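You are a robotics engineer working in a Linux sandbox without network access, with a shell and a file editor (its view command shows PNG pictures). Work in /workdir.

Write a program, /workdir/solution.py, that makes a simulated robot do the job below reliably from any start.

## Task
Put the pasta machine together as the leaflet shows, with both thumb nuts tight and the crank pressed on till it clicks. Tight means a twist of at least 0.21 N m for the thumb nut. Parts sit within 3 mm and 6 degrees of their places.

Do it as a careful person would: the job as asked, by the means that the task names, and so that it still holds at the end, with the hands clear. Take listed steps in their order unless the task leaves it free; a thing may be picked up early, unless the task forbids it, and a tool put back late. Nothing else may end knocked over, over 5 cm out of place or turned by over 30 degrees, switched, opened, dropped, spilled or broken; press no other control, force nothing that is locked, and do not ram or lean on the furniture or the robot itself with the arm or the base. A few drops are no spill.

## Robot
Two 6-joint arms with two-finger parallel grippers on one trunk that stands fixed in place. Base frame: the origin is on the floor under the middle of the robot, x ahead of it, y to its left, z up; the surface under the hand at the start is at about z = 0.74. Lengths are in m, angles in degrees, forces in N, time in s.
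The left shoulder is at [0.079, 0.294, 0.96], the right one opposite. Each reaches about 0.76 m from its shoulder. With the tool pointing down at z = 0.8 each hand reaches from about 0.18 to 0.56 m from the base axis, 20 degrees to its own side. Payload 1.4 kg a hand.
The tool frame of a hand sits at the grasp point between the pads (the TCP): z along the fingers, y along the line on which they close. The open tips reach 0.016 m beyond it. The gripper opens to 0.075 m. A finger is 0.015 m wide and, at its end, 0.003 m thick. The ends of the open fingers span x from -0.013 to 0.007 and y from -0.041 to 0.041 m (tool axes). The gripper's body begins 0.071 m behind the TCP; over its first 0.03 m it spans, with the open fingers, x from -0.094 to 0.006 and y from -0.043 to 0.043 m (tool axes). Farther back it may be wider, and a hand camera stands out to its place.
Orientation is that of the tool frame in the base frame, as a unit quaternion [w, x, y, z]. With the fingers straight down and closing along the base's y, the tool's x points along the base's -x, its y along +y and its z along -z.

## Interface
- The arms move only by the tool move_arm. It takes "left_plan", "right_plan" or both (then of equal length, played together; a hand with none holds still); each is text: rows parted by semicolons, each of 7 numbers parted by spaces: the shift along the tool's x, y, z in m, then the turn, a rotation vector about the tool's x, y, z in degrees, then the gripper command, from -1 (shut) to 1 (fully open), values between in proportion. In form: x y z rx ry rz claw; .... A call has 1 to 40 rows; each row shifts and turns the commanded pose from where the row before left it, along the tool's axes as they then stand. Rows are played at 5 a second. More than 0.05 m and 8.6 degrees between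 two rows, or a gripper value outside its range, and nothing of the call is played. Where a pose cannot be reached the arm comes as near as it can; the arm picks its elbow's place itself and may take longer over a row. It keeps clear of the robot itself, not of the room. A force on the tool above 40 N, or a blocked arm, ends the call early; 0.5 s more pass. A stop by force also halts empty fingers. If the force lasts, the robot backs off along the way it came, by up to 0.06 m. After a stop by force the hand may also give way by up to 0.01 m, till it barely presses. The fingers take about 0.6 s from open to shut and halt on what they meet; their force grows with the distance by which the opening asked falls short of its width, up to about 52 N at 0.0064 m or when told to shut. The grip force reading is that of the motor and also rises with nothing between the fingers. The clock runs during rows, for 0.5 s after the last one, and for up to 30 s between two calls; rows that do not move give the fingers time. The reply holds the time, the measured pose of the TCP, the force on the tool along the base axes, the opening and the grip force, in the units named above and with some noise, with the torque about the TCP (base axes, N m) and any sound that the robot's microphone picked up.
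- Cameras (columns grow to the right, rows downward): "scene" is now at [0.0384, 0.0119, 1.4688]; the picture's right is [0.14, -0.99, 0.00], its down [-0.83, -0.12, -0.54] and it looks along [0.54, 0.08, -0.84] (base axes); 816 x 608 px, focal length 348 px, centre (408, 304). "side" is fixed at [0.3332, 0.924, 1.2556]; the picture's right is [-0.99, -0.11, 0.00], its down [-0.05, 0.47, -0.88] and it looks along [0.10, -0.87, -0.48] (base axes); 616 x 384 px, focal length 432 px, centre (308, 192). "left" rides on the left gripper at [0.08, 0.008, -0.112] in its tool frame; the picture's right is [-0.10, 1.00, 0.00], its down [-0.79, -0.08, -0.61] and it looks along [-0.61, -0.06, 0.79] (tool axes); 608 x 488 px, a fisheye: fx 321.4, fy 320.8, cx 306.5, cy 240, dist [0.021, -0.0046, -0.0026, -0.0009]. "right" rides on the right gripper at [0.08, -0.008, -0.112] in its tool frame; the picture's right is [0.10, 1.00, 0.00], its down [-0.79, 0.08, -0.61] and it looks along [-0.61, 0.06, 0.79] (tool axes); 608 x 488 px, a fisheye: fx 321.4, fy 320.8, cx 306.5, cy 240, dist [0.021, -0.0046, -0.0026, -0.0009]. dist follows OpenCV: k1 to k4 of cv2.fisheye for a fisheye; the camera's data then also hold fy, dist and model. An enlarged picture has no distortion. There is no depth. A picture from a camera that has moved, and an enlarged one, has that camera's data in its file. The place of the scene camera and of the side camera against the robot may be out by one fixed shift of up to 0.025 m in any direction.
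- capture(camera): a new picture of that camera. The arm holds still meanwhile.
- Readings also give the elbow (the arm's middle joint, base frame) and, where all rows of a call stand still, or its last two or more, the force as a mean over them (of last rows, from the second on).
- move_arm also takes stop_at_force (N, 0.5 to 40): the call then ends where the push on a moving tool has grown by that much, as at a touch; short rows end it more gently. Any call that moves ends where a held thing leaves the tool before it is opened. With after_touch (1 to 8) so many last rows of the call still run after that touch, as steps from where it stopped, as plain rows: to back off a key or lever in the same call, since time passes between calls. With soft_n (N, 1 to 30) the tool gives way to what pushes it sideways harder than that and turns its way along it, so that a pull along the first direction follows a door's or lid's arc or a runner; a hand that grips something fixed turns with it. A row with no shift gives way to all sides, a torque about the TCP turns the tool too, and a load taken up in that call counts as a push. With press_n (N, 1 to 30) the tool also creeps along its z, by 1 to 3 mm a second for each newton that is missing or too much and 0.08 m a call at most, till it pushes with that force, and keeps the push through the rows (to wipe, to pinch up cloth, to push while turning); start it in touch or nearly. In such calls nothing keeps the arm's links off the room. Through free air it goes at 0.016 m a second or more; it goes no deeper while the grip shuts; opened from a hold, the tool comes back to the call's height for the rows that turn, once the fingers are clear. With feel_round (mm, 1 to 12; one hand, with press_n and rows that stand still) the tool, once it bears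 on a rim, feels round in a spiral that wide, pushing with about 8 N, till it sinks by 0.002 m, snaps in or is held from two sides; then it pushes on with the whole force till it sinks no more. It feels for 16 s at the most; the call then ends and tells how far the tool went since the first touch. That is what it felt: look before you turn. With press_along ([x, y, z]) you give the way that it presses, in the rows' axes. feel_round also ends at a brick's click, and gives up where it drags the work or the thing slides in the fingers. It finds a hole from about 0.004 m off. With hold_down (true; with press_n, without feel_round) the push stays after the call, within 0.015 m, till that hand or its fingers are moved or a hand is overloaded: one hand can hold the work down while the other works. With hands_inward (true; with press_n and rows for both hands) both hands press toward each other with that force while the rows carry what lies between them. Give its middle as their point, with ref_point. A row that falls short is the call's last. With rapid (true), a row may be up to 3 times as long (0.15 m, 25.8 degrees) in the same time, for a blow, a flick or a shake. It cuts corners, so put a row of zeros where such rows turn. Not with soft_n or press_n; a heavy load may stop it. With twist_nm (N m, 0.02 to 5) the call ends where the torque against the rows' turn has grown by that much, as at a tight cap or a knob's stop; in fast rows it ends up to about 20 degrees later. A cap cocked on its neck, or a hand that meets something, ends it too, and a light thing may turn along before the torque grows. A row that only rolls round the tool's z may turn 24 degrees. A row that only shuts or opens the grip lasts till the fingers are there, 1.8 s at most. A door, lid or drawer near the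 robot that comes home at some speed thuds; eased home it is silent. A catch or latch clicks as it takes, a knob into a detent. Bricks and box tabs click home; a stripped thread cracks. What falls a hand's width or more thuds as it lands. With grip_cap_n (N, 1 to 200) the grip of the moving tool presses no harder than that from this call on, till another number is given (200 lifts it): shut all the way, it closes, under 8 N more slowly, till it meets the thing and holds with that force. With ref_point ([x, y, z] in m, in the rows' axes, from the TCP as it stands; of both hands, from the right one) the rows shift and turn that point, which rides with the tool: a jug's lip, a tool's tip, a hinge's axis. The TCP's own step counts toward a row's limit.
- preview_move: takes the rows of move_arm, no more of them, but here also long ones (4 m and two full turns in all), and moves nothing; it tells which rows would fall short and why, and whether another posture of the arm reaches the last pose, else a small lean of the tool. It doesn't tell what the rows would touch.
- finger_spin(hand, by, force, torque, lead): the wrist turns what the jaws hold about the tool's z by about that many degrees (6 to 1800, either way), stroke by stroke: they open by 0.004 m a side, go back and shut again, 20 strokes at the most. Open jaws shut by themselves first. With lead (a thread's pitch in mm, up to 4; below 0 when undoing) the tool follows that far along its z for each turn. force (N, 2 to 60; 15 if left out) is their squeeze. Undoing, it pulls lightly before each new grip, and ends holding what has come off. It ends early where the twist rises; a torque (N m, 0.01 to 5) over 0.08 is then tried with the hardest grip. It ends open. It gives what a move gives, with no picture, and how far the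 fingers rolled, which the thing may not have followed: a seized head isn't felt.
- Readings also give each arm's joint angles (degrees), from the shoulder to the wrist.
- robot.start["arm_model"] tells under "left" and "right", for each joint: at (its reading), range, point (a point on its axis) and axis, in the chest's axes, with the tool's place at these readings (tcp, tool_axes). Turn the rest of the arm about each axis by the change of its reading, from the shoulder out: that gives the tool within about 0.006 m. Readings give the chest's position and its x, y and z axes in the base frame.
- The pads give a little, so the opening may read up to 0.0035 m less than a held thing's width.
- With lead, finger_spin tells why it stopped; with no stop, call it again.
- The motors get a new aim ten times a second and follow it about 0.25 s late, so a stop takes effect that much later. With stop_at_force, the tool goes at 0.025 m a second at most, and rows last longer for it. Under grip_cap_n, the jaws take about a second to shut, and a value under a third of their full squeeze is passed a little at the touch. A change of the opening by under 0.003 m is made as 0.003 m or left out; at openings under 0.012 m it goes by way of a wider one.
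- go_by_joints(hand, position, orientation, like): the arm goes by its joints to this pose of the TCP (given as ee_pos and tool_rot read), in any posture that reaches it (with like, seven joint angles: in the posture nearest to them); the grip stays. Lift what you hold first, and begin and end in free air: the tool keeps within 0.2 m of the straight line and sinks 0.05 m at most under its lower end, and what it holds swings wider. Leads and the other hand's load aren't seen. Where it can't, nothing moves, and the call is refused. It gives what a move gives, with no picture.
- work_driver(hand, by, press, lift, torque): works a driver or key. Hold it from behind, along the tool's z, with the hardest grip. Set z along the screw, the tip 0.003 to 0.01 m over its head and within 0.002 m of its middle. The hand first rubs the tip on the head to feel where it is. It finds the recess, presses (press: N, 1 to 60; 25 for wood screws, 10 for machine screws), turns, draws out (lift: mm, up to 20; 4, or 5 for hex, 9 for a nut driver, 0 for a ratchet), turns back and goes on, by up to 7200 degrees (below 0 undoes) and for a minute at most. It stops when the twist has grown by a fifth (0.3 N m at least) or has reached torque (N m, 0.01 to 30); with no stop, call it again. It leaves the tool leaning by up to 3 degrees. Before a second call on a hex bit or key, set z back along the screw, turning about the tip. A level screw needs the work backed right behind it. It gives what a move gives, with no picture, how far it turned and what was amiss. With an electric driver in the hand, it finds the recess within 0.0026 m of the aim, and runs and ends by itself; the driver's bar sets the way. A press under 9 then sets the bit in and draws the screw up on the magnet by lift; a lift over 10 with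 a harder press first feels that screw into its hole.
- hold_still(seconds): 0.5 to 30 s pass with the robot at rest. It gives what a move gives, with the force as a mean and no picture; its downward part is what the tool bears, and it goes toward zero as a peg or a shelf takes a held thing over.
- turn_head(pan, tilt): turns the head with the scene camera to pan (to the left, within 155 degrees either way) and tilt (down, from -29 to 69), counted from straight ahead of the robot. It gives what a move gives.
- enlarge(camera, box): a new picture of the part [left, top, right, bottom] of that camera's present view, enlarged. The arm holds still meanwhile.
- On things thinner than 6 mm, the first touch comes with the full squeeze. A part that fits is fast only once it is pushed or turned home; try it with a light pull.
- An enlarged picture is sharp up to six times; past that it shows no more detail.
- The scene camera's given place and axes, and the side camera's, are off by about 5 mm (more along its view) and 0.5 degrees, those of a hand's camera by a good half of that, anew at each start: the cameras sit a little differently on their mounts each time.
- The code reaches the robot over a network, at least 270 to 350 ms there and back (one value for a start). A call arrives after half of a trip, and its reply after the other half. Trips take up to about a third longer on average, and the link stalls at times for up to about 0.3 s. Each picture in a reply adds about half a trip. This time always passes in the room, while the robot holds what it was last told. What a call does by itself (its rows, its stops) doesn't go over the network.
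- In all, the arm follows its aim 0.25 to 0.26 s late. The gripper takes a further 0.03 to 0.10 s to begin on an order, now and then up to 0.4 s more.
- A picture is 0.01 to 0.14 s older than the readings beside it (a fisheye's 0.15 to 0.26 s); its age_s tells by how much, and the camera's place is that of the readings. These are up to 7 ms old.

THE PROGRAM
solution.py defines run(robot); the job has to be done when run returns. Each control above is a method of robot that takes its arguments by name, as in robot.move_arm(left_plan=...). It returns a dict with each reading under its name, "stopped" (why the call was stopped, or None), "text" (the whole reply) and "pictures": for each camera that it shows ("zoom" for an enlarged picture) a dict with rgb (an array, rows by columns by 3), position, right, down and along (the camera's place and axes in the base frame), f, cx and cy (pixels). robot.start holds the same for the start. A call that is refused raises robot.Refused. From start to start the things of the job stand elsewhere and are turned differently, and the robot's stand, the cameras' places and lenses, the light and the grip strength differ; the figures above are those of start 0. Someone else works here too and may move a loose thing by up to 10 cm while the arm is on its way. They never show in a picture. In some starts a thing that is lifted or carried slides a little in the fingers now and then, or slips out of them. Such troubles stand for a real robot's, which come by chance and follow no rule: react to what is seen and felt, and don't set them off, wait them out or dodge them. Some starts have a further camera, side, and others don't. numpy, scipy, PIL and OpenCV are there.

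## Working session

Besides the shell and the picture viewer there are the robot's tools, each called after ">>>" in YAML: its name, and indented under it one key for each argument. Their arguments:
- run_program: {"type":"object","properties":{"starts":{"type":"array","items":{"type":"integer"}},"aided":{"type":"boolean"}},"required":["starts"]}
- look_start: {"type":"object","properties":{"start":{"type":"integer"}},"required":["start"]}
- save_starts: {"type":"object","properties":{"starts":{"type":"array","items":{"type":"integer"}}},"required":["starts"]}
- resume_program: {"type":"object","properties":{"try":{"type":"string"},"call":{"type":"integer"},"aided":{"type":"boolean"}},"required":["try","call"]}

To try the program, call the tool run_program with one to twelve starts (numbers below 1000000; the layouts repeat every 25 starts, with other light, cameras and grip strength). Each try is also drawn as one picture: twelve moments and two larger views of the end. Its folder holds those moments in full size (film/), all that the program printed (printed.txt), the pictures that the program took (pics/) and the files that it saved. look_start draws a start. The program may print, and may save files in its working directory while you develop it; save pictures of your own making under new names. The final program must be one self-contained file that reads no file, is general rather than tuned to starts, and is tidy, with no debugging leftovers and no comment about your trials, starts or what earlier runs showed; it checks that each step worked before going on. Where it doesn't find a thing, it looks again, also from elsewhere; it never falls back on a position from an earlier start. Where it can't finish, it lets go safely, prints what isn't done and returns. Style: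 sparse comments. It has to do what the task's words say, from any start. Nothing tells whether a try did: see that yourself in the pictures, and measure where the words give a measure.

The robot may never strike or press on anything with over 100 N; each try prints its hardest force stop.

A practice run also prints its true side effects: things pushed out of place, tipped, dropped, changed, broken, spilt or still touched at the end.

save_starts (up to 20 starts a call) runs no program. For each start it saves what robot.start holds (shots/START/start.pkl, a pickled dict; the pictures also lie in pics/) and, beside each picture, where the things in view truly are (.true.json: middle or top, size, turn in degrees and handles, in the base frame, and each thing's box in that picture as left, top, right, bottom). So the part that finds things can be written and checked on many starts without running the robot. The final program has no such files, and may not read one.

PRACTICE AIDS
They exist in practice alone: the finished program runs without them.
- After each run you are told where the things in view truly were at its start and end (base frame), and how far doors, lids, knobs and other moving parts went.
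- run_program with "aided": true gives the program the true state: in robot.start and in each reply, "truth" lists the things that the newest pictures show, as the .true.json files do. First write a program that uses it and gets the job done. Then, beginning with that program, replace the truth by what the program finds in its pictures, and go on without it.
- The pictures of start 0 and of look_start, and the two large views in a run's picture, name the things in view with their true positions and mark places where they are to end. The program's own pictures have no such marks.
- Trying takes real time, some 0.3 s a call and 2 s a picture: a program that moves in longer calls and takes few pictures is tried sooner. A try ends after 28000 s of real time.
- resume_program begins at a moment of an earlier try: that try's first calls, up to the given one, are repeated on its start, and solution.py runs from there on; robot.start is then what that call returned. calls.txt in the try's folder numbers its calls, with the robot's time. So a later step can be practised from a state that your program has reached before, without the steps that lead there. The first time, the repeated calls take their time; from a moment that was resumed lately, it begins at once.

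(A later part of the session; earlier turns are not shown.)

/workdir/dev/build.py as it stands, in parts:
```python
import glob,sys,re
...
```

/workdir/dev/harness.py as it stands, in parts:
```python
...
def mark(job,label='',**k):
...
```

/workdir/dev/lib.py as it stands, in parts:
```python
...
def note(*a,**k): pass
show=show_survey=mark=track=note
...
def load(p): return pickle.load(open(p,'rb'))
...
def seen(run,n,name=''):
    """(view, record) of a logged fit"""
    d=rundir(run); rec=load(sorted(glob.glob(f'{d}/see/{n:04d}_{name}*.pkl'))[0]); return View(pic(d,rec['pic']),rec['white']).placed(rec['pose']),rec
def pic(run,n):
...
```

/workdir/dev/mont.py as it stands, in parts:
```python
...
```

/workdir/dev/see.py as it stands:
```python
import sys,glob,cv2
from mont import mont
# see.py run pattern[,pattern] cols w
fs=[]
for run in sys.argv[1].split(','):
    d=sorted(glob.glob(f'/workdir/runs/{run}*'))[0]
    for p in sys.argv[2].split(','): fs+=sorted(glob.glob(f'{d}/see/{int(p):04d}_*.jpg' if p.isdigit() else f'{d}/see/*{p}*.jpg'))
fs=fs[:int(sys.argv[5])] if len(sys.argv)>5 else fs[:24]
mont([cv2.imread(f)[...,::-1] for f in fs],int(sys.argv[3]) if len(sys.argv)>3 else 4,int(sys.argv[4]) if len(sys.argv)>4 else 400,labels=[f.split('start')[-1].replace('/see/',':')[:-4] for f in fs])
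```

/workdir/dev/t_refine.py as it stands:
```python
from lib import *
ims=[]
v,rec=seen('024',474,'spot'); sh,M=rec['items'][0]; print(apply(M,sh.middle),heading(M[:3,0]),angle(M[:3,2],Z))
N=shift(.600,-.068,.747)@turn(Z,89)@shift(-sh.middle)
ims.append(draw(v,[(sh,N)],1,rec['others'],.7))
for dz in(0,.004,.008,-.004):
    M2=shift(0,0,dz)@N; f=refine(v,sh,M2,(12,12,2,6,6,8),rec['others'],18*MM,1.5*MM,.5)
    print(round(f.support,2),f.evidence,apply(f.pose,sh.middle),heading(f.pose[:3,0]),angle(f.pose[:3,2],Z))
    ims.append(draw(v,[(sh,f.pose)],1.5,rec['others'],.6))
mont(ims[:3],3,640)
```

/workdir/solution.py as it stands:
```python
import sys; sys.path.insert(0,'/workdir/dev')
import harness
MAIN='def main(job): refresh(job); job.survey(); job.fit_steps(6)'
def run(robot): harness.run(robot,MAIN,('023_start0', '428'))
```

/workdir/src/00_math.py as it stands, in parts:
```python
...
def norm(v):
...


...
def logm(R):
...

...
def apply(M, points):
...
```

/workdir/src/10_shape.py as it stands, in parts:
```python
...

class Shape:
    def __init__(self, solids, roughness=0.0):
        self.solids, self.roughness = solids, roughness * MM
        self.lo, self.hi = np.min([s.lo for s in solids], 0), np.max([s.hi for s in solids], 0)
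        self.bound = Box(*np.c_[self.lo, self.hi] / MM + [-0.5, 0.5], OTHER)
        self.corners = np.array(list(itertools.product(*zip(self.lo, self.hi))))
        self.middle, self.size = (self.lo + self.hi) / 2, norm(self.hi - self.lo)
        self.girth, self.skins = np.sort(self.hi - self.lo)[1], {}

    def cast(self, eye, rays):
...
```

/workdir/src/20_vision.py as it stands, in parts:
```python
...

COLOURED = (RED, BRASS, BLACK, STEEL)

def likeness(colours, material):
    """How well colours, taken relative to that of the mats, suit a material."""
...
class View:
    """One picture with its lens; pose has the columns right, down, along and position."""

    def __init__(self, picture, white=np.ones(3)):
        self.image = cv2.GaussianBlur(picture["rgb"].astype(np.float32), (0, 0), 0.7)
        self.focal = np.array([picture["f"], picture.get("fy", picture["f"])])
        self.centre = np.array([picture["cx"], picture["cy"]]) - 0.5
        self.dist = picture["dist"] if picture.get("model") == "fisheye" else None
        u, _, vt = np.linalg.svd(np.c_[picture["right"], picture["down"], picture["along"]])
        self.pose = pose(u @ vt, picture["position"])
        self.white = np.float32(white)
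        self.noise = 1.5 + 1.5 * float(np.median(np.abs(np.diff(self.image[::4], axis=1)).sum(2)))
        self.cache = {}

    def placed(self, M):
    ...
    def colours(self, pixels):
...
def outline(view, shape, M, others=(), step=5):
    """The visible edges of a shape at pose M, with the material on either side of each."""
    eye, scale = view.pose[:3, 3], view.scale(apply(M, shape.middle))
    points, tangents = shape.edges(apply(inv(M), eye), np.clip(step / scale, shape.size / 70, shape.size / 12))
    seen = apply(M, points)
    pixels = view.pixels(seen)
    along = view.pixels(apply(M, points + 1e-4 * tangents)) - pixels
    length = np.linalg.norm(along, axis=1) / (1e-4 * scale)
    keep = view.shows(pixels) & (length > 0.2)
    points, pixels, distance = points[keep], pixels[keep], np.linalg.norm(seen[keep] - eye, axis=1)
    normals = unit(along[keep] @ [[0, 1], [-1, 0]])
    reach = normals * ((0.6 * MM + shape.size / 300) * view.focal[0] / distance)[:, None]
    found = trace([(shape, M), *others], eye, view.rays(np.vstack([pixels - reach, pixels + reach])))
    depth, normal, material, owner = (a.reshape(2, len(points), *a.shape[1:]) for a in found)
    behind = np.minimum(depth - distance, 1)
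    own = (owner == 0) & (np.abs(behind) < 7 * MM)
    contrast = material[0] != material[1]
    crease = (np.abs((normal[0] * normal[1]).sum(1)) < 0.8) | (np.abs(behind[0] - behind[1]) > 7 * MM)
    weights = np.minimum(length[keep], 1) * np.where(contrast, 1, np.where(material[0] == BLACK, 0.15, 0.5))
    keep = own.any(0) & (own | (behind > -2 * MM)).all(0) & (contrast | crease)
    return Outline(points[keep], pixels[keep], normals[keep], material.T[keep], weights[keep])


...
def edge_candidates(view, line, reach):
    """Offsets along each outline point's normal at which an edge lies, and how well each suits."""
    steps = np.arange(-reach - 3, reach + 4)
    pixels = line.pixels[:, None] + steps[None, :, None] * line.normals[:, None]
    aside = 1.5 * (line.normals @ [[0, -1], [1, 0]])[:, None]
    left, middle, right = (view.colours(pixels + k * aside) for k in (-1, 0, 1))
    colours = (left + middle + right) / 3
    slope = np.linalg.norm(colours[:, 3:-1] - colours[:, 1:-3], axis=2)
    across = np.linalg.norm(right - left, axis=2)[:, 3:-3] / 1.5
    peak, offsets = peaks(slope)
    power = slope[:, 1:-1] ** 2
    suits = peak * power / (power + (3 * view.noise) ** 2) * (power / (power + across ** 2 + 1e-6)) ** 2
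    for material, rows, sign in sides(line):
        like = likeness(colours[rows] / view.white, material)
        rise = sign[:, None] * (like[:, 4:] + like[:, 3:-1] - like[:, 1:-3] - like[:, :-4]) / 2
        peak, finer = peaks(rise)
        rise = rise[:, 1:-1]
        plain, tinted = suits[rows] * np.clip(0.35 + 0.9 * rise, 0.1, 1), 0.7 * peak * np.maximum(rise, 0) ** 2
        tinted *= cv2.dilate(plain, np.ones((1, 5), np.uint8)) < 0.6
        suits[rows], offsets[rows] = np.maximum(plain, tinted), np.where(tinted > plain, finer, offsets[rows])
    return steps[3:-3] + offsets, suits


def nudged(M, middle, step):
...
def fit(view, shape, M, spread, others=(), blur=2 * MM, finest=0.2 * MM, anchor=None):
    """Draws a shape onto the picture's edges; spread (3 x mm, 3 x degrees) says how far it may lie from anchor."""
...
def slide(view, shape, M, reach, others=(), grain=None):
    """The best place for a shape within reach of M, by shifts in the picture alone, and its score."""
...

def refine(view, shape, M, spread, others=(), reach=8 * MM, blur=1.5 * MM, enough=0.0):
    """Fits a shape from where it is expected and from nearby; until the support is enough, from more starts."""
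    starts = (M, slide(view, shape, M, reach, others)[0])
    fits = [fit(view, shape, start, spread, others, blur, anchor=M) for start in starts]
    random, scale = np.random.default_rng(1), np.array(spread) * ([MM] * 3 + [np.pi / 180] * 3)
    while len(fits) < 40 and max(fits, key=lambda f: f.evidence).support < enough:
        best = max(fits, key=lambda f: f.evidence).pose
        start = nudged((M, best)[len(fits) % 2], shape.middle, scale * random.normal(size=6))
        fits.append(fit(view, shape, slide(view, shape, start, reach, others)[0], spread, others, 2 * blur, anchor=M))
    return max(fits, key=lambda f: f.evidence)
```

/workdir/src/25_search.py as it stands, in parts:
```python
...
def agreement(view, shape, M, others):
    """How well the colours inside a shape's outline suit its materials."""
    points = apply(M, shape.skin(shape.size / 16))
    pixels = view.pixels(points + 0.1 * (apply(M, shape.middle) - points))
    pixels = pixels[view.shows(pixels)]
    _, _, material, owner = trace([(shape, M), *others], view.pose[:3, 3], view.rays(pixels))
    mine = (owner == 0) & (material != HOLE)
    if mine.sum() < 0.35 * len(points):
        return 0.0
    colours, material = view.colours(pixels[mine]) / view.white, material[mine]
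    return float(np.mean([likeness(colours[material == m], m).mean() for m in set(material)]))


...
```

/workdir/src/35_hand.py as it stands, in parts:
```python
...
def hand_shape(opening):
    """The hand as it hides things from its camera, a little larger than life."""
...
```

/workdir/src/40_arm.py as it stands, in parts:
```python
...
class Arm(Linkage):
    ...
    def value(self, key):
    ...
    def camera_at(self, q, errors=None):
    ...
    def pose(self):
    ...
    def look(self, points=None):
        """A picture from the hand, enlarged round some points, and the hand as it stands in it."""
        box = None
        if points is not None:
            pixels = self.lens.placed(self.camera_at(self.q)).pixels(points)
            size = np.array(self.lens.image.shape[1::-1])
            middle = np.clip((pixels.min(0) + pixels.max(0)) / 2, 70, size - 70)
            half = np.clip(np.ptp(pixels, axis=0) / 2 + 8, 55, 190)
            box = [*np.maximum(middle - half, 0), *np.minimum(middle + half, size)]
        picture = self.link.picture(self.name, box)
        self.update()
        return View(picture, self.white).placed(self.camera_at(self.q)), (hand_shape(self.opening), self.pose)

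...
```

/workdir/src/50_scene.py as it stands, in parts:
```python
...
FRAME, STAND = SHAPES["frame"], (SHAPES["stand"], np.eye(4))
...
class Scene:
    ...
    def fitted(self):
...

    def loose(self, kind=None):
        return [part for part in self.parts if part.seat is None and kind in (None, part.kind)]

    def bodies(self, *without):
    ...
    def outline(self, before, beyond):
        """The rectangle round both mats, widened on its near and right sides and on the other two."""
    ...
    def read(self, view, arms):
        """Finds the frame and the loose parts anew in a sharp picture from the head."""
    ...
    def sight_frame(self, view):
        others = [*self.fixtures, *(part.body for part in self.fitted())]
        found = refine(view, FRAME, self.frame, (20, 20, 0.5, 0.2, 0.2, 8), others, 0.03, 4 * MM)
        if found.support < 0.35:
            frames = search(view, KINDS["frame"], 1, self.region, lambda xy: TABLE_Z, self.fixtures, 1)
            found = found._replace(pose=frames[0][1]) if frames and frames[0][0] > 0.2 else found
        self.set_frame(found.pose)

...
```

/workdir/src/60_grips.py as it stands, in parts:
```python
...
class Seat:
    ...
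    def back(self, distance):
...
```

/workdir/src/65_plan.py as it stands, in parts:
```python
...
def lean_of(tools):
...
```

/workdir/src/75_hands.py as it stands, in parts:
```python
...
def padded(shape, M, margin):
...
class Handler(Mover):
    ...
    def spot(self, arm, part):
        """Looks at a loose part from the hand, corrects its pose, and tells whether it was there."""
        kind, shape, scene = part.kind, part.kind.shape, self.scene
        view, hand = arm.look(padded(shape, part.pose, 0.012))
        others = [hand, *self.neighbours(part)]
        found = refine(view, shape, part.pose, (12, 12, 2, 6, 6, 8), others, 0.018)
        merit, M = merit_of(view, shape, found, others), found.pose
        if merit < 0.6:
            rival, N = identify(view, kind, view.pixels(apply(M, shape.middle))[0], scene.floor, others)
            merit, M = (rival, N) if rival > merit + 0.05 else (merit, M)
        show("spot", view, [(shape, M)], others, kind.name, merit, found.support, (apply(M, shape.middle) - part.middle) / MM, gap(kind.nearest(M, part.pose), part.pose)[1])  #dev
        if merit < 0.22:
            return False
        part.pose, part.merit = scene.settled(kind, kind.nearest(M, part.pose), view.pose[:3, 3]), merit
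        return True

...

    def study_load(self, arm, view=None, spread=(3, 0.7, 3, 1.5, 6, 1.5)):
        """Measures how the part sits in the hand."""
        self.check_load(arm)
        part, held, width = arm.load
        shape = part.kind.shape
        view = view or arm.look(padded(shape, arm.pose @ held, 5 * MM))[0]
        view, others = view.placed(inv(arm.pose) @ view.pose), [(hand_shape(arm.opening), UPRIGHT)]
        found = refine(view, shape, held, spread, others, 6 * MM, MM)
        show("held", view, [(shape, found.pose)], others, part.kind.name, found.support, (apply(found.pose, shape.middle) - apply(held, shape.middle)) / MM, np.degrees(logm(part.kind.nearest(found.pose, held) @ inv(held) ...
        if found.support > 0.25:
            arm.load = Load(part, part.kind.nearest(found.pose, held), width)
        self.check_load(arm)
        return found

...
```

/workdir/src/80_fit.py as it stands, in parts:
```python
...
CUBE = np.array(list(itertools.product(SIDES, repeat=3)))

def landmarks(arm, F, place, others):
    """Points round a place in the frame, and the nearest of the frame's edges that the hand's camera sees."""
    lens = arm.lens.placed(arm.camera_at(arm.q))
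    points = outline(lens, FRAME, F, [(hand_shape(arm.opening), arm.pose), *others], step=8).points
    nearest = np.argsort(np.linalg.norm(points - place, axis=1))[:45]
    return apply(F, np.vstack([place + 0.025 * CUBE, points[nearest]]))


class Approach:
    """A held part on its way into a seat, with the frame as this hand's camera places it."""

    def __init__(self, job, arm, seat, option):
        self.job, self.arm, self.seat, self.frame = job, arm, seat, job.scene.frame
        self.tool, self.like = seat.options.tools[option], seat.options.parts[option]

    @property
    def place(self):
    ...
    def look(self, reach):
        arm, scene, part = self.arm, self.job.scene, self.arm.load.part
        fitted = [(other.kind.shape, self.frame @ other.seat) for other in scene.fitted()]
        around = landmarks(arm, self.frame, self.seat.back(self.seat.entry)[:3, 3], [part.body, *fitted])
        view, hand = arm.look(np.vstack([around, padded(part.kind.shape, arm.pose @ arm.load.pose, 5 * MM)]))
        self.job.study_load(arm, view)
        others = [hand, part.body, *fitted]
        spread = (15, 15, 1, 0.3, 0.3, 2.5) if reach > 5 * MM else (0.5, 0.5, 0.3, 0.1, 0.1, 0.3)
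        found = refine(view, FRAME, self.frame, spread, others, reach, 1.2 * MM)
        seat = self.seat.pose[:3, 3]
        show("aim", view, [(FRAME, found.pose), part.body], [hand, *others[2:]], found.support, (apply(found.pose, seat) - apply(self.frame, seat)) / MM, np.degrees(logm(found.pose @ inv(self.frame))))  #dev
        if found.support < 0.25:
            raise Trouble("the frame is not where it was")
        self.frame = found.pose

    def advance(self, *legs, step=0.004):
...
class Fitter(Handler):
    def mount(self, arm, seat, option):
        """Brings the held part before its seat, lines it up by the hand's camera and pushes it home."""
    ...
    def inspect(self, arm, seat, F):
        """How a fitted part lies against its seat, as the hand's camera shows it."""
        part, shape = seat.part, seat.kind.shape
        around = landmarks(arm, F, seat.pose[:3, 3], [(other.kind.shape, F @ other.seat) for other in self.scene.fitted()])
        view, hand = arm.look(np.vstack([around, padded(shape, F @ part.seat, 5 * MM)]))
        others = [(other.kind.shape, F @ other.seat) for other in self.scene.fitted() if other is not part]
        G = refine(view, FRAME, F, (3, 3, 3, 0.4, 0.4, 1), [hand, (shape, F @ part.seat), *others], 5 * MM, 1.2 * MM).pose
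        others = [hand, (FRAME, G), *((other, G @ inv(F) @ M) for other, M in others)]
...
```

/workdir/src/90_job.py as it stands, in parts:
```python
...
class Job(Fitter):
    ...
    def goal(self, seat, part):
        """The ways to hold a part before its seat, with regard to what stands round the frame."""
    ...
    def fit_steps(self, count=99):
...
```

View /workdir/tmp/m.png

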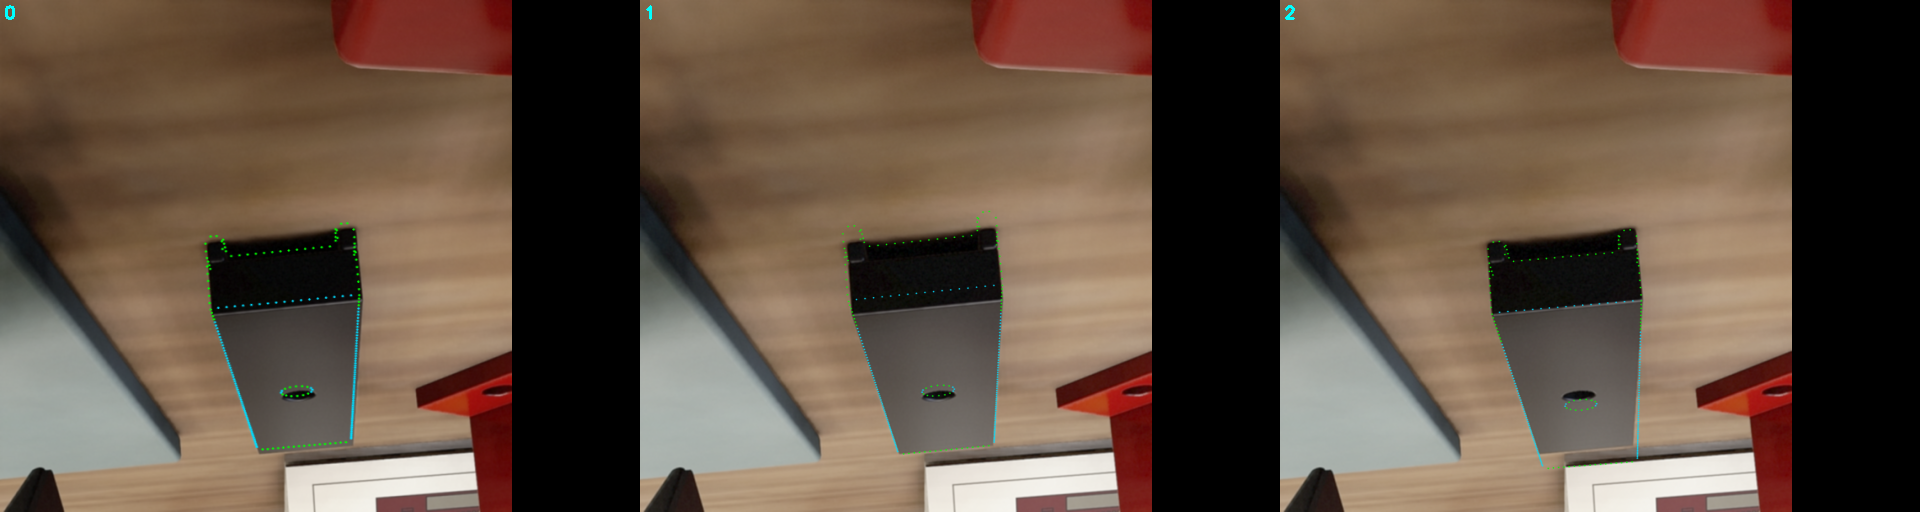

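```bash
cd /workdir; python3 - <<'E'
p='src/20_vision.py'; s=open(p).read()
s=s.replace('''        plain, tinted = suits[rows] * np.clip(0.35 + 0.9 * rise, 0.1, 1), 0.7 * peak * np.maximum(rise, 0) ** 2
''','''        untinted = 0.7 if view.glare and material in (BLACK, STEEL) else 0.35
        plain, tinted = suits[rows] * np.clip(untinted + 0.9 * rise, 0.1, 1), 0.7 * peak * np.maximum(rise, 0) ** 2
''')
s=s.replace('''    def __init__(self, picture, white=np.ones(3)):
''','''    def __init__(self, picture, white=np.ones(3), glare=False):
''').replace('''        self.white = np.float32(white)
''','''        self.white, self.glare = np.float32(white), glare
''')
s=s.replace("np.where(material[0] == BLACK, 0.15, 0.5))","np.where(material[0] == BLACK, 0.15 + 0.25 * view.glare, 0.5))")
open(p,'w').write(s)
p='src/40_arm.py'; s=open(p).read()
s=s.replace("View(picture, self.white).placed","View(picture, self.white, True).placed"); open(p,'w').write(s)
p='dev/lib.py'; s=open(p).read()
s=s.replace("View(pic(d,rec['pic']),rec['white'])","View(pic(d,rec['pic']),rec['white'],True)")+"View.glare=False\n"; open(p,'w').write(s)
E
cd dev; rm -f ../tmp/m.png; python3 t_refine.py; python3 - <<'E'
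from lib import *
for run,n,name in(('022',405,'spot'),('023',416,'held'),('023',420,'held'),('024',457,'spot'),('024',464,'held')):
    v,rec=seen(run,n,name); sh,M=rec['items'][0]
    f=refine(v,sh,M,(4,2,4,3,6,3),rec['others'],6*MM,MM,.5); print(n,round(f.support,2),(apply(f.pose,sh.middle)-apply(M,sh.middle))/MM,np.degrees(logm(f.pose@inv(M))),agreement(v,sh,f.pose,rec['others']))
E
```

```text
[ 0.5979 -0.0676  0.7497] 89.01591568112102 4.254798985281955
0.62 4.0980082265513325 [ 0.5979 -0.0676  0.7489] 89.01028078619083 0.3067189544489189
0.62 4.048176651007154 [ 0.5978 -0.0676  0.7489] 89.00979137634562 0.2626670909191673
0.46 2.34296334215029 [ 0.5985 -0.0671  0.751 ] 89.61728514227312 2.533835422144355
0.63 4.229699967630647 [ 0.598  -0.0676  0.7488] 89.01111681790599 0.23806229837912943
405 0.64 [ 0.2903 -0.1586  0.0927] [-0.3306 -0.4299 -0.0327] 0.9772488474845886
416 0.7 [ 0.031   0.0395 -0.0263] [-0.1282 -0.0127  0.0012] 0.8393750190734863
420 0.71 [ 0.0541 -0.0132 -0.0823] [-0.1144 -0.0038  0.0772] 0.819799542427063
457 0.66 [ 0.2646  0.2348 -0.1366] [-0.2751 -0.705   0.1505] 0.9549704194068909
464 0.63 [-5.9098  1.2707 10.2711] [ 0.8157 -1.2389  1.3035] 0.3828727602958679
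```

```bash
cd /workdir; python3 - <<'E'
p='src/20_vision.py'; s=open(p).read()
old=s[s.index('def refine('):]
new='''def refine(view, shape, M, spread, others=(), reach=8 * MM, blur=1.5 * MM, enough=0.0):
    """Fits a shape from where it is expected and from nearby; until the support is enough, from more starts."""
    random, scale = np.random.default_rng(1), np.array(spread) * ([MM] * 3 + [np.pi / 180] * 3)

    def worth(found):
        away = np.r_[apply(found.pose, shape.middle) - apply(M, shape.middle), logm(found.pose @ inv(M))]
        return found.evidence - 0.03 * min(norm(away / scale), 7) ** 2

    starts = (M, slide(view, shape, M, reach, others)[0])
    best = max((fit(view, shape, start, spread, others, blur, anchor=M) for start in starts), key=worth)
    for i in range(36):
        if best.support >= enough:
            break
        start = nudged((M, best.pose)[i % 2], shape.middle, scale * random.normal(size=6))
        start = slide(view, shape, start, reach, others)[0]
        best = max(best, fit(view, shape, start, spread, others, 2 * blur, anchor=M), key=worth)
    return best
'''
open(p,'w').write(s.replace(old,new))
p='src/75_hands.py'; s=open(p).read()
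s=s.replace("(12, 12, 2, 6, 6, 8), others, 0.018)","(12, 12, 2, 6, 6, 8), others, 0.018, enough=0.55)")
s=s.replace("spread=(3, 0.7, 3, 1.5, 6, 1.5)","spread=(3, 1, 3, 2, 6, 2)").replace("others, 6 * MM, MM)","others, 6 * MM, MM, enough=0.55)")
open(p,'w').write(s)
E
cat > dev/m2.py <<'E'
import lib
class Stop(Exception): pass
def main(job):
    old=Approach.feed
    def feed(a):
        if a.seat.kind.name!='nut': return old(a)
        arm=a.arm; note('lean',lean_of(arm.pose),arm.name,arm.q,arm.low,arm.high)
        e=a.seat.entry
        for dx,dy in((0,0),(2.5,0),(0,2.5),(-2.5,0),(0,-2.5),(0,0)):
            s=np.array([dx,dy,0])*MM
            r,l=a.advance((e+4*MM,s),(e-7*MM,s),step=.002); note('probe',dx,dy,r/MM,l/MM,arm.value('ft_force'),arm.command-arm.read)
        a.look(3*MM); mark(job,'on stud',approach=a); raise Stop
    Approach.feed=feed
    for i in range(4):
        try: job.fit_steps(7)
        except Trouble as t: note('TROUBLE',t)
        except Stop: break
E
python3 dev/build.py dev/m2.py 024_start0 470
```

```text
(no output)
```

>>> resume_program:
  try: "024_start0"
  call: 470

```text
start 0: the program ran to its end; ended at 922 s after 56 calls; force stops 0; side effects: none; picture: runs/025_start0/film.png
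truly, at the start (base frame, m): pasta machine frame middle [0.523, 0.063, 0.823], turned -84.0 degrees; drive roller middle [0.452, 0.382, 0.769], turned 1.0 degrees; smooth roller middle [0.514, 0.39, 0.769], turned 1.0 degrees; grooved roller middle [0.576, 0.391, 0.769], turned 1.0 degrees; grooved roller middle [0.638, 0.392, 0.769], turned 1.0 degrees; gear middle [0.372, 0.493, 0.764], turned 1.0 degrees; gear middle [0.373, 0.441, 0.764], turned 1.0 degrees; gear middle [0.374, 0.389, 0.764], turned 1.0 degrees; gear middle [0.375, 0.337, 0.764], turned 1.0 degrees; bearing block middle [0.562, -0.267, 0.763], turned -104.0 degrees; bearing block middle [0.412, -0.158, 0.763], turned 140.0 degrees; bearing block middle [0.34, -0.199, 0.763], turned 123.0 degrees; bearing block middle [0.35, -0.097, 0.754], turned 16.0 degrees; keeper bar middle [0.611, -0.121, 0.756], turned -117.0 degrees; keeper bar middle [0.674, -0.321, 0.756], turned 156.0 degrees; feed table middle [0.482, -0.18, 0.763], turned -90.0 degrees
truly, at the end (base frame, m): pasta machine frame middle [0.429, 0.077, 0.823], turned -106.0 degrees; drive roller middle [0.44, 0.051, 0.82], turned -16.0 degrees; smooth roller middle [0.441, 0.057, 0.851], turned 164.0 degrees; grooved roller middle [0.372, 0.077, 0.82], turned -16.0 degrees; grooved roller middle [0.372, 0.077, 0.851], turned -16.0 degrees; gear middle [0.463, 0.134, 0.85], turned -16.0 degrees; gear middle [0.394, 0.154, 0.85], turned -16.0 degrees; gear middle [0.463, 0.134, 0.82], turned -16.0 degrees; gear middle [0.394, 0.153, 0.82], turned -16.0 degrees; bearing block middle [0.46, 0.122, 0.872], turned -106.0 degrees; bearing block middle [0.355, 0.014, 0.872], turned 74.0 degrees; bearing block middle [0.424, -0.005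, 0.872], turned 74.0 degrees; bearing block middle [0.391, 0.141, 0.872], turned -106.0 degrees; keeper bar middle [0.39, 0.005, 0.889], turned -106.0 degrees; keeper bar middle [0.426, 0.131, 0.889], turned 74.0 degrees; feed table middle [0.482, -0.18, 0.763], turned -90.0 degrees
```

```bash
cd /workdir; cat runs/025*/log.txt | cut -c1-200
```

```text
470 plan gear side keeper [0.58 -0.07 0.75] 6.94 (0 57) False
474 SEE spot keeper 0.22 0.56 [17.05 2.24 2.30] 1.00
474 TROUBLE the keeper lies otherwise than planned for
474 plan gear side keeper [0.60 -0.07 0.75] 22.47 (1 31) True
477 SEE spot keeper 0.45 0.54 [-3.91 -2.05 -3.19] 0.64
481 at grip [-1.72 -0.23 -1.75] [0.12 0.34 -0.86 0.23 -0.03 0.14]
482 gripped 25.80 27.00 [-2.29 1.26 -2.70]
483 lifted 25.80 [0.03 0.15 -0.95 0.22 -0.02 0.16] [8.70 3.30 -2.20]
483 MARK taken t=843 real=85 cpu=6
485 SEE held keeper 0.73 [0.01 1.39 1.65] [0.78 -0.15 -0.28]
488 laid [0.53 0.07 2.19] [0.63 0.10 -2.16]
490 MARK gear side keeper t=852 real=93 cpu=6
490 plan gear side keeper [0.58 -0.07 0.75] 6.94 (0 57) False
495 SEE spot keeper 0.22 0.56 [1.62 -1.76 2.66] 0.20
501 at grip [0.89 0.85 0.53] [0.04 0.77 -1.30 1.00 -0.08 0.29]
502 gripped 26.50 27.00 [0.98 0.55 0.98]
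504 lifted 26.50 [0.04 -0.51 -0.09 -0.20 -0.12 0.44] [4.90 -4.40 -1.90]
504 MARK taken t=882 real=116 cpu=7
506 SEE held keeper 0.61 [2.73 -0.23 -4.72] [0.26 0.16 -0.06]
506 SEE aim 0.53 [-0.01 -0.18 -0.68] [-0.04 -0.18 -0.15]
509 hover 24.46 [0.25 -1.46 0.00] [0.19 0.05 -0.84 -0.22 -0.13 0.11]
510 SEE held keeper 0.58 [0.72 0.20 -0.91] [-0.49 0.25 0.04]
510 SEE aim 0.53 [0.06 0.24 0.19] [0.03 -0.02 0.24]
510 MARK hover t=890 real=128 cpu=8
511 peck 0 21.00 13.00 -> 20.71 [-0.00 0.00 0.00] [1.47 4.64 0.00] [1.45 -0.52 0.14]
512 peck 1 20.71 13.71 -> 20.73 [0.41 0.37 0.00] [0.31 4.37 0.00] [1.40 -0.42 0.54]
513 peck 2 20.73 13.73 -> 16.07 [-0.07 -0.77 0.00] [-0.72 -2.53 0.00] [0.39 -0.06 0.08]
514 peck 2 16.07 -1.93 -> 1.69 [-0.07 -0.77 0.00] [-0.65 -1.79 0.00] [0.68 -0.15 0.06]
518 SEE seated gear side keeper 0.68 [-0.27 0.11 -0.73] [0.05 0.36 -0.33]
518 MARK gear side keeper t=904 real=147 cpu=9
518 plan crank side nut [0.42 -0.24 0.76] 1.29 (1 46) False
522 SEE spot nut 0.11 0.55 [-2.04 -0.57 -2.43] 1.03
522 TROUBLE <lib.Part object at 0x7f7adb69caa0>
522 plan crank side nut [0.42 -0.24 0.76] 1.29 (1 46) False
524 SEE spot nut 0.11 0.55 [-1.51 -0.29 -2.30] 1.05
524 TROUBLE <lib.Part object at 0x7f7adb69caa0>
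524 plan crank side nut [0.42 -0.24 0.76] 1.29 (1 46) False
526 SEE spot nut 0.11 0.54 [-1.70 -1.26 -2.24] 1.09
526 TROUBLE <lib.Part object at 0x7f7adb69caa0>
526 MARK end t=921 real=162 cpu=11
526 mem 186
```

```bash
cd /workdir; rm -f tmp/m.png; python3 dev/see.py 025 495,510,518,522 5 380
```

```text
(no output)
```

View /workdir/tmp/m.png

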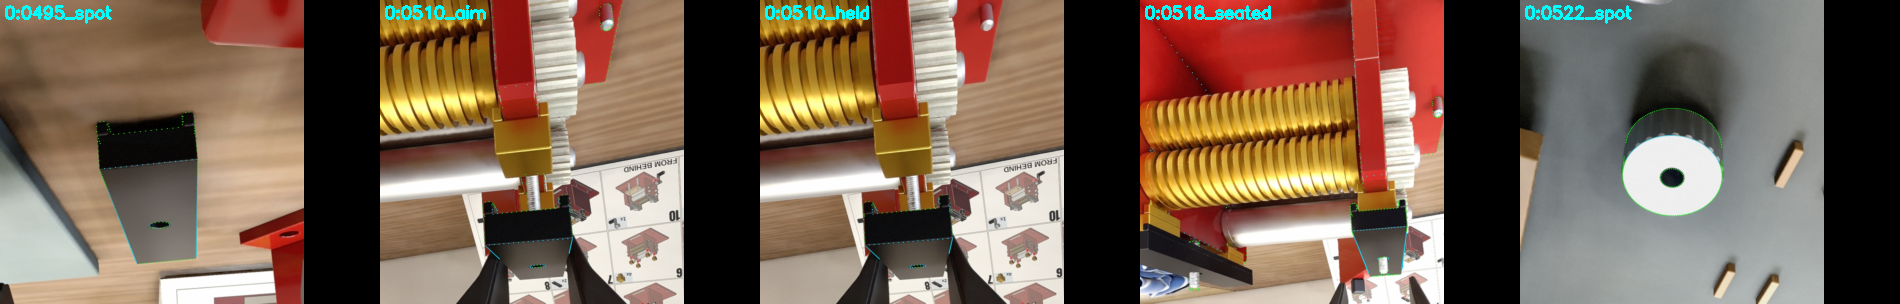

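```bash
cd /workdir; python3 - <<'E'
p='src/25_search.py'; s=open(p).read()
s=s.replace('''    return float(np.mean([likeness(colours[material == m], m).mean() for m in set(material)]))
''','''    return float(np.mean([max(likeness(colours[material == m], m).mean(), 0.7 * (view.glare and m in SHINY))
                          for m in set(material)]))
''')
open(p,'w').write(s)
p='src/20_vision.py'; s=open(p).read()
s=s.replace("COLOURED = (RED, BRASS, BLACK, STEEL)","COLOURED, SHINY = (RED, BRASS, BLACK, STEEL), (BLACK, STEEL)").replace("material in (BLACK, STEEL) else 0.35","material in SHINY else 0.35")
open(p,'w').write(s)
E
python3 dev/build.py dev/m2.py 025_start0 518
```

```text
(no output)
```

>>> resume_program:
  try: "025_start0"
  call: 518

```text
start 0: the program ran to its end; ended at 955 s after 22 calls; force stops 0; side effects: pm nut1 is still touched; picture: runs/026_start0/film.png
truly, at the start (base frame, m): pasta machine frame middle [0.523, 0.063, 0.823], turned -84.0 degrees; drive roller middle [0.452, 0.382, 0.769], turned 1.0 degrees; smooth roller middle [0.514, 0.39, 0.769], turned 1.0 degrees; grooved roller middle [0.576, 0.391, 0.769], turned 1.0 degrees; grooved roller middle [0.638, 0.392, 0.769], turned 1.0 degrees; gear middle [0.372, 0.493, 0.764], turned 1.0 degrees; gear middle [0.373, 0.441, 0.764], turned 1.0 degrees; gear middle [0.374, 0.389, 0.764], turned 1.0 degrees; gear middle [0.375, 0.337, 0.764], turned 1.0 degrees; bearing block middle [0.562, -0.267, 0.763], turned -104.0 degrees; bearing block middle [0.412, -0.158, 0.763], turned 140.0 degrees; bearing block middle [0.34, -0.199, 0.763], turned 123.0 degrees; bearing block middle [0.35, -0.097, 0.754], turned 16.0 degrees; keeper bar middle [0.611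, -0.121, 0.756], turned -117.0 degrees; keeper bar middle [0.674, -0.321, 0.756], turned 156.0 degrees; feed table middle [0.482, -0.18, 0.763], turned -90.0 degrees
truly, at the end (base frame, m): pasta machine frame middle [0.429, 0.077, 0.823], turned -106.0 degrees; drive roller middle [0.44, 0.051, 0.82], turned -16.0 degrees; smooth roller middle [0.441, 0.057, 0.851], turned 164.0 degrees; grooved roller middle [0.372, 0.077, 0.82], turned -16.0 degrees; grooved roller middle [0.372, 0.077, 0.851], turned -16.0 degrees; gear middle [0.463, 0.134, 0.85], turned -16.0 degrees; gear middle [0.394, 0.154, 0.85], turned -16.0 degrees; gear middle [0.463, 0.134, 0.82], turned -16.0 degrees; gear middle [0.394, 0.153, 0.82], turned -16.0 degrees; bearing block middle [0.46, 0.122, 0.872], turned -106.0 degrees; bearing block middle [0.355, 0.014, 0.872], turned 74.0 degrees; bearing block middle [0.424, -0.005, 0.872], turned 74.0 degrees; bearing block middle [0.391, 0.141, 0.872], turned -106.0 degrees; keeper bar middle [0.39, 0.005, 0.889], turned -106.0 degrees; keeper bar middle [0.426, 0.131, 0.889], turned 74.0 degrees; feed table middle [0.482, -0.18, 0.763], turned -90.0 degrees
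```

```bash
cd /workdir; cat runs/026*/log.txt | cut -c1-200; rm -f tmp/m.png; python3 dev/see.py 026 aim 4 480
```

```text
518 plan crank side nut [0.42 -0.24 0.76] 1.29 (1 46) False
521 SEE spot nut 0.41 0.54 [-1.16 -0.22 -2.46] 0.88
523 at grip [0.90 0.36 0.67] [0.03 0.43 -0.09 -0.43 0.15 0.08]
524 gripped 26.90 27.00 [0.84 0.06 0.73]
525 lifted 26.90 [-0.06 -0.15 0.05 -0.36 0.13 0.01] [1.00 -0.30 -1.80]
525 MARK taken t=922 real=87 cpu=3
527 SEE held nut 0.48 [-0.69 1.32 1.92] [-0.09 -0.09 0.02]
527 SEE aim 0.53 [-0.07 -1.08 -0.94] [0.19 0.06 0.19]
531 hover 17.88 [-0.75 0.35 0.00] [-0.09 -0.23 0.31 -0.43 -0.08 0.14]
532 SEE held nut 0.34 [-0.13 0.08 0.04] [-0.41 -0.45 0.11]
532 SEE aim 0.18 [-1.08 0.79 0.03] [-0.01 -0.04 -0.39]
532 TROUBLE the frame is not where it was
532 plan gear side nut [0.39 0.01 0.92] 1.29 (0 46) False
536 SEE spot nut 0.12 0.15 [15.91 -19.68 -1.32] 4.23
536 TROUBLE <lib.Part object at 0x7f6d74b31650>
536 plan gear side nut [0.39 0.01 0.92] 1.29 (0 46) False
538 SEE spot nut 0.11 0.15 [18.30 -18.82 1.88] 6.65
538 TROUBLE <lib.Part object at 0x7f6d74b31650>
538 plan gear side nut [0.39 0.01 0.92] 1.29 (0 46) False
540 SEE spot nut 0.12 0.16 [19.92 -21.12 -1.06] 4.73
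540 TROUBLE <lib.Part object at 0x7f6d74b31650>
540 MARK end t=954 real=130 cpu=13
540 mem 187
```

View /workdir/tmp/m.png

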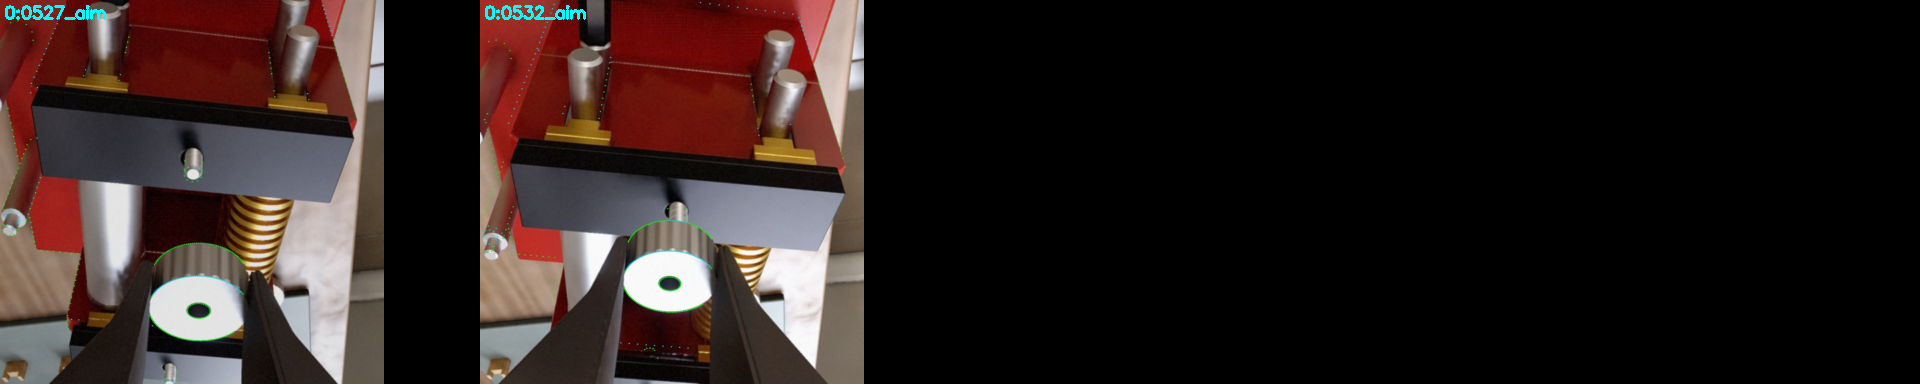

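```bash
cd /workdir; python3 - <<'E'
p='src/10_shape.py'; s=open(p).read()
s=s.replace('''class Shape:
''','''class Moved:
    def __init__(self, solid, offset):
        self.solid, self.offset, self.material = solid, offset, solid.material
        self.lo, self.hi = solid.lo + offset, solid.hi + offset

    def cast(self, eye, rays):
        return self.solid.cast(eye - self.offset, rays)

    def edges(self, eye, spacing):
        return ((points + self.offset, tangents) for points, tangents in self.solid.edges(eye - self.offset, spacing))


class Shape:
''')
open(p,'w').write(s)
p='src/50_scene.py'; s=open(p).read()
s=s.replace('''    def loose(self, kind=None):''','''    def machine(self, F, without=None):
        """The frame with the parts that sit squarely in it as one shape, and the other fitted parts as bodies."""
        parts = [part for part in self.fitted() if part is not without]
        square = [part for part in parts if part.kind.name not in ("gear", "nut", "crank")]
        solids = [Moved(solid, part.seat[:3, 3]) for part in square for solid in part.kind.shape.solids]
        return Shape(FRAME.solids + solids), [(part.kind.shape, F @ part.seat) for part in parts if part not in square]

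    def loose(self, kind=None):''')
s=s.replace('''        others = [*self.fixtures, *(part.body for part in self.fitted())]
        found = refine(view, FRAME, self.frame, (20, 20, 0.5, 0.2, 0.2, 8), others, 0.03, 4 * MM)
''','''        machine, others = self.machine(self.frame)
        found = refine(view, machine, self.frame, (20, 20, 0.5, 0.2, 0.2, 8), self.fixtures + others, 0.03, 4 * MM)
''')
open(p,'w').write(s)
p='src/80_fit.py'; s=open(p).read()
old=s[s.index("def landmarks"):s.index("class Approach")]
s=s.replace(old,'''def landmarks(arm, machine, F, place, others):
    """Points round a place in the machine, and the nearest of its edges that the hand's camera sees."""
    lens = arm.lens.placed(arm.camera_at(arm.q))
    points = outline(lens, machine, F, [(hand_shape(arm.opening), arm.pose), *others], step=8).points
    nearest = np.argsort(np.linalg.norm(points - place, axis=1))[:70]
    return apply(F, np.vstack([place + 0.025 * CUBE, points[nearest]]))


''')
old=s[s.index("        fitted = [(other.kind.shape, self.frame @"):s.index("        if found.support < 0.25:")]
s=s.replace(old,'''        machine, others = scene.machine(self.frame)
        around = landmarks(arm, machine, self.frame, self.seat.back(self.seat.entry)[:3, 3], [part.body, *others])
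        view, hand = arm.look(np.vstack([around, padded(part.kind.shape, arm.pose @ arm.load.pose, 5 * MM)]))
        self.job.study_load(arm, view)
        spread = (15, 15, 1, 0.3, 0.3, 2.5) if reach > 5 * MM else (0.5, 0.5, 0.3, 0.1, 0.1, 0.3)
        found = refine(view, machine, self.frame, spread, [hand, part.body, *others], reach, 1.2 * MM)
        seat = self.seat.pose[:3, 3]  #dev
        show("aim", view, [(machine, found.pose), part.body], [hand, *others], found.support, (apply(found.pose, seat) - apply(self.frame, seat)) / MM, np.degrees(logm(found.pose @ inv(self.frame))))  #dev
''')
old=s[s.index("        around = landmarks(arm, F, seat.pose"):]
s=s.replace(old,'''        machine, others = self.scene.machine(F, part)
        around = landmarks(arm, machine, F, seat.pose[:3, 3], [(shape, F @ part.seat), *others])
        view, hand = arm.look(np.vstack([around, padded(shape, F @ part.seat, 5 * MM)]))
        G = refine(view, machine, F, (3, 3, 0.5, 0.2, 0.2, 1), [hand, (shape, F @ part.seat), *others], 5 * MM, 1.2 * MM).pose
        others = [hand, (machine, G), *self.scene.machine(G, part)[1]]
        found = refine(view, shape, G @ part.seat, (1.5, 1.5, 1.5, 3, 3, 3), others, 5 * MM, MM)
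        M = seat.kind.nearest(inv(G) @ found.pose, part.seat)
        show("seated", view, [(shape, found.pose), (machine, G)], [hand, *others[2:]], seat.label, found.support, (M - part.seat)[:3, 3] / MM, np.degrees(logm(M @ inv(part.seat))))  #dev
''')
open(p,'w').write(s)
E
cat >> dev/lib.py <<'E'
def remount(job,step):
    arm=[a for a in job.arms if a.load][0]; part=arm.load.part; best=[]
    for seat in [s for s in job.steps[step] if s.part is None and s.kind is part.kind]:
        g=job.goal(seat,part); i=job.arms.index(arm)
        k=int(np.argmin([min(norm(G-S@inv(arm.load.pose)) for S in part.kind.turns) for G in GRIPS[part.kind.name].tools]))
        best.append((g.holds[i,k],seat,g,(i,k)))
    c,seat,g,hold=min(best,key=lambda b:b[0]); note('cost',c); return arm,seat,g.best(hold)
E
python3 - <<'E'
s=open('/workdir/dev/m2.py').read()
s=s[:s.index("    for i in range(4):")]+'''    try: job.mount(*remount(job,6))
    except Stop: pass
'''
open('/workdir/dev/m2.py','w').write(s)
E
python3 dev/build.py dev/m2.py 026_start0 525
```

```text
(no output)
```

>>> resume_program:
  try: "026_start0"
  call: 525

```text
start 0: the program ran to its end; ended at 953 s after 15 calls; force stops 0; side effects: pm nut1 is still touched; picture: runs/027_start0/film.png
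truly, at the start (base frame, m): pasta machine frame middle [0.523, 0.063, 0.823], turned -84.0 degrees; drive roller middle [0.452, 0.382, 0.769], turned 1.0 degrees; smooth roller middle [0.514, 0.39, 0.769], turned 1.0 degrees; grooved roller middle [0.576, 0.391, 0.769], turned 1.0 degrees; grooved roller middle [0.638, 0.392, 0.769], turned 1.0 degrees; gear middle [0.372, 0.493, 0.764], turned 1.0 degrees; gear middle [0.373, 0.441, 0.764], turned 1.0 degrees; gear middle [0.374, 0.389, 0.764], turned 1.0 degrees; gear middle [0.375, 0.337, 0.764], turned 1.0 degrees; bearing block middle [0.562, -0.267, 0.763], turned -104.0 degrees; bearing block middle [0.412, -0.158, 0.763], turned 140.0 degrees; bearing block middle [0.34, -0.199, 0.763], turned 123.0 degrees; bearing block middle [0.35, -0.097, 0.754], turned 16.0 degrees; keeper bar middle [0.611, -0.121, 0.756], turned -117.0 degrees; keeper bar middle [0.674, -0.321, 0.756], turned 156.0 degrees; feed table middle [0.482, -0.18, 0.763], turned -90.0 degrees
truly, at the end (base frame, m): pasta machine frame middle [0.429, 0.077, 0.823], turned -106.0 degrees; drive roller middle [0.44, 0.051, 0.82], turned -16.0 degrees; smooth roller middle [0.441, 0.057, 0.851], turned 164.0 degrees; grooved roller middle [0.372, 0.077, 0.82], turned -16.0 degrees; grooved roller middle [0.372, 0.077, 0.851], turned -16.0 degrees; gear middle [0.463, 0.134, 0.85], turned -16.0 degrees; gear middle [0.394, 0.154, 0.85], turned -16.0 degrees; gear middle [0.464, 0.134, 0.82], turned -16.0 degrees; gear middle [0.394, 0.153, 0.82], turned -16.0 degrees; bearing block middle [0.46, 0.122, 0.872], turned -106.0 degrees; bearing block middle [0.354, 0.014, 0.872], turned 74.0 degrees; bearing block middle [0.424, -0.005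, 0.872], turned 74.0 degrees; bearing block middle [0.391, 0.141, 0.872], turned -106.0 degrees; keeper bar middle [0.39, 0.005, 0.889], turned -106.0 degrees; keeper bar middle [0.426, 0.131, 0.889], turned 74.0 degrees; feed table middle [0.482, -0.18, 0.763], turned -90.0 degrees
```

```bash
cd /workdir; cat runs/027*/log.txt | cut -c1-200; rm -f tmp/m.png; python3 dev/see.py 027 aim 3 600
```

```text
525 cost 1.16
527 SEE held nut 0.49 [-0.70 1.32 1.93] [-0.08 -0.18 0.02]
527 SEE aim 0.40 [0.16 -0.93 0.53] [-0.09 0.10 0.17]
532 hover 16.83 [-0.16 0.01 0.00] [-0.06 0.10 -0.25 -0.21 0.02 0.09]
533 SEE held nut 0.43 [-0.27 0.04 0.42] [-0.20 -0.11 0.05]
533 SEE aim 0.34 [-1.29 1.99 0.25] [0.01 -0.04 0.14]
533 MARK hover t=932 real=24 cpu=5
533 lean 14.78 right [42.63 36.29 -25.01 65.69 6.57 -29.60] [-148.00 -88.00 -88.00 -88.00 -88.00 -118.00] [173.00 118.00 85.00 88.00 88.00 118.00]
534 probe 0 0 5.13 [1.00 0.50 0.00] [1.50 1.70 2.70] [0.18 0.34 0.23 -0.90 0.04 0.15]
535 probe 2.50 0 5.62 [1.23 0.79 0.00] [2.40 1.60 1.10] [0.03 -0.18 0.53 -0.74 0.11 -0.04]
536 probe 0 2.50 5.45 [1.00 0.37 0.00] [1.00 0.50 4.70] [0.08 0.49 0.09 -1.11 0.34 0.08]
537 probe -2.50 0 5.50 [0.87 -0.47 0.00] [6.90 4.60 2.00] [0.25 0.31 0.42 -1.66 0.31 0.63]
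538 probe 0 -2.50 5.36 [0.63 -0.34 0.00] [2.90 0.90 2.60] [0.41 -0.11 0.37 -0.81 0.29 0.70]
539 probe 0 0 5.33 [0.47 -0.42 0.00] [5.60 4.00 3.20] [0.14 0.60 -0.15 -0.60 0.28 0.55]
540 SEE held nut 0.41 [0.16 0.08 -0.13] [-0.63 -0.24 0.17]
540 SEE aim 0.38 [-0.58 0.37 -0.41] [0.16 0.09 0.10]
540 MARK on stud t=952 real=65 cpu=6
540 MARK end t=952 real=65 cpu=6
540 mem 186
```

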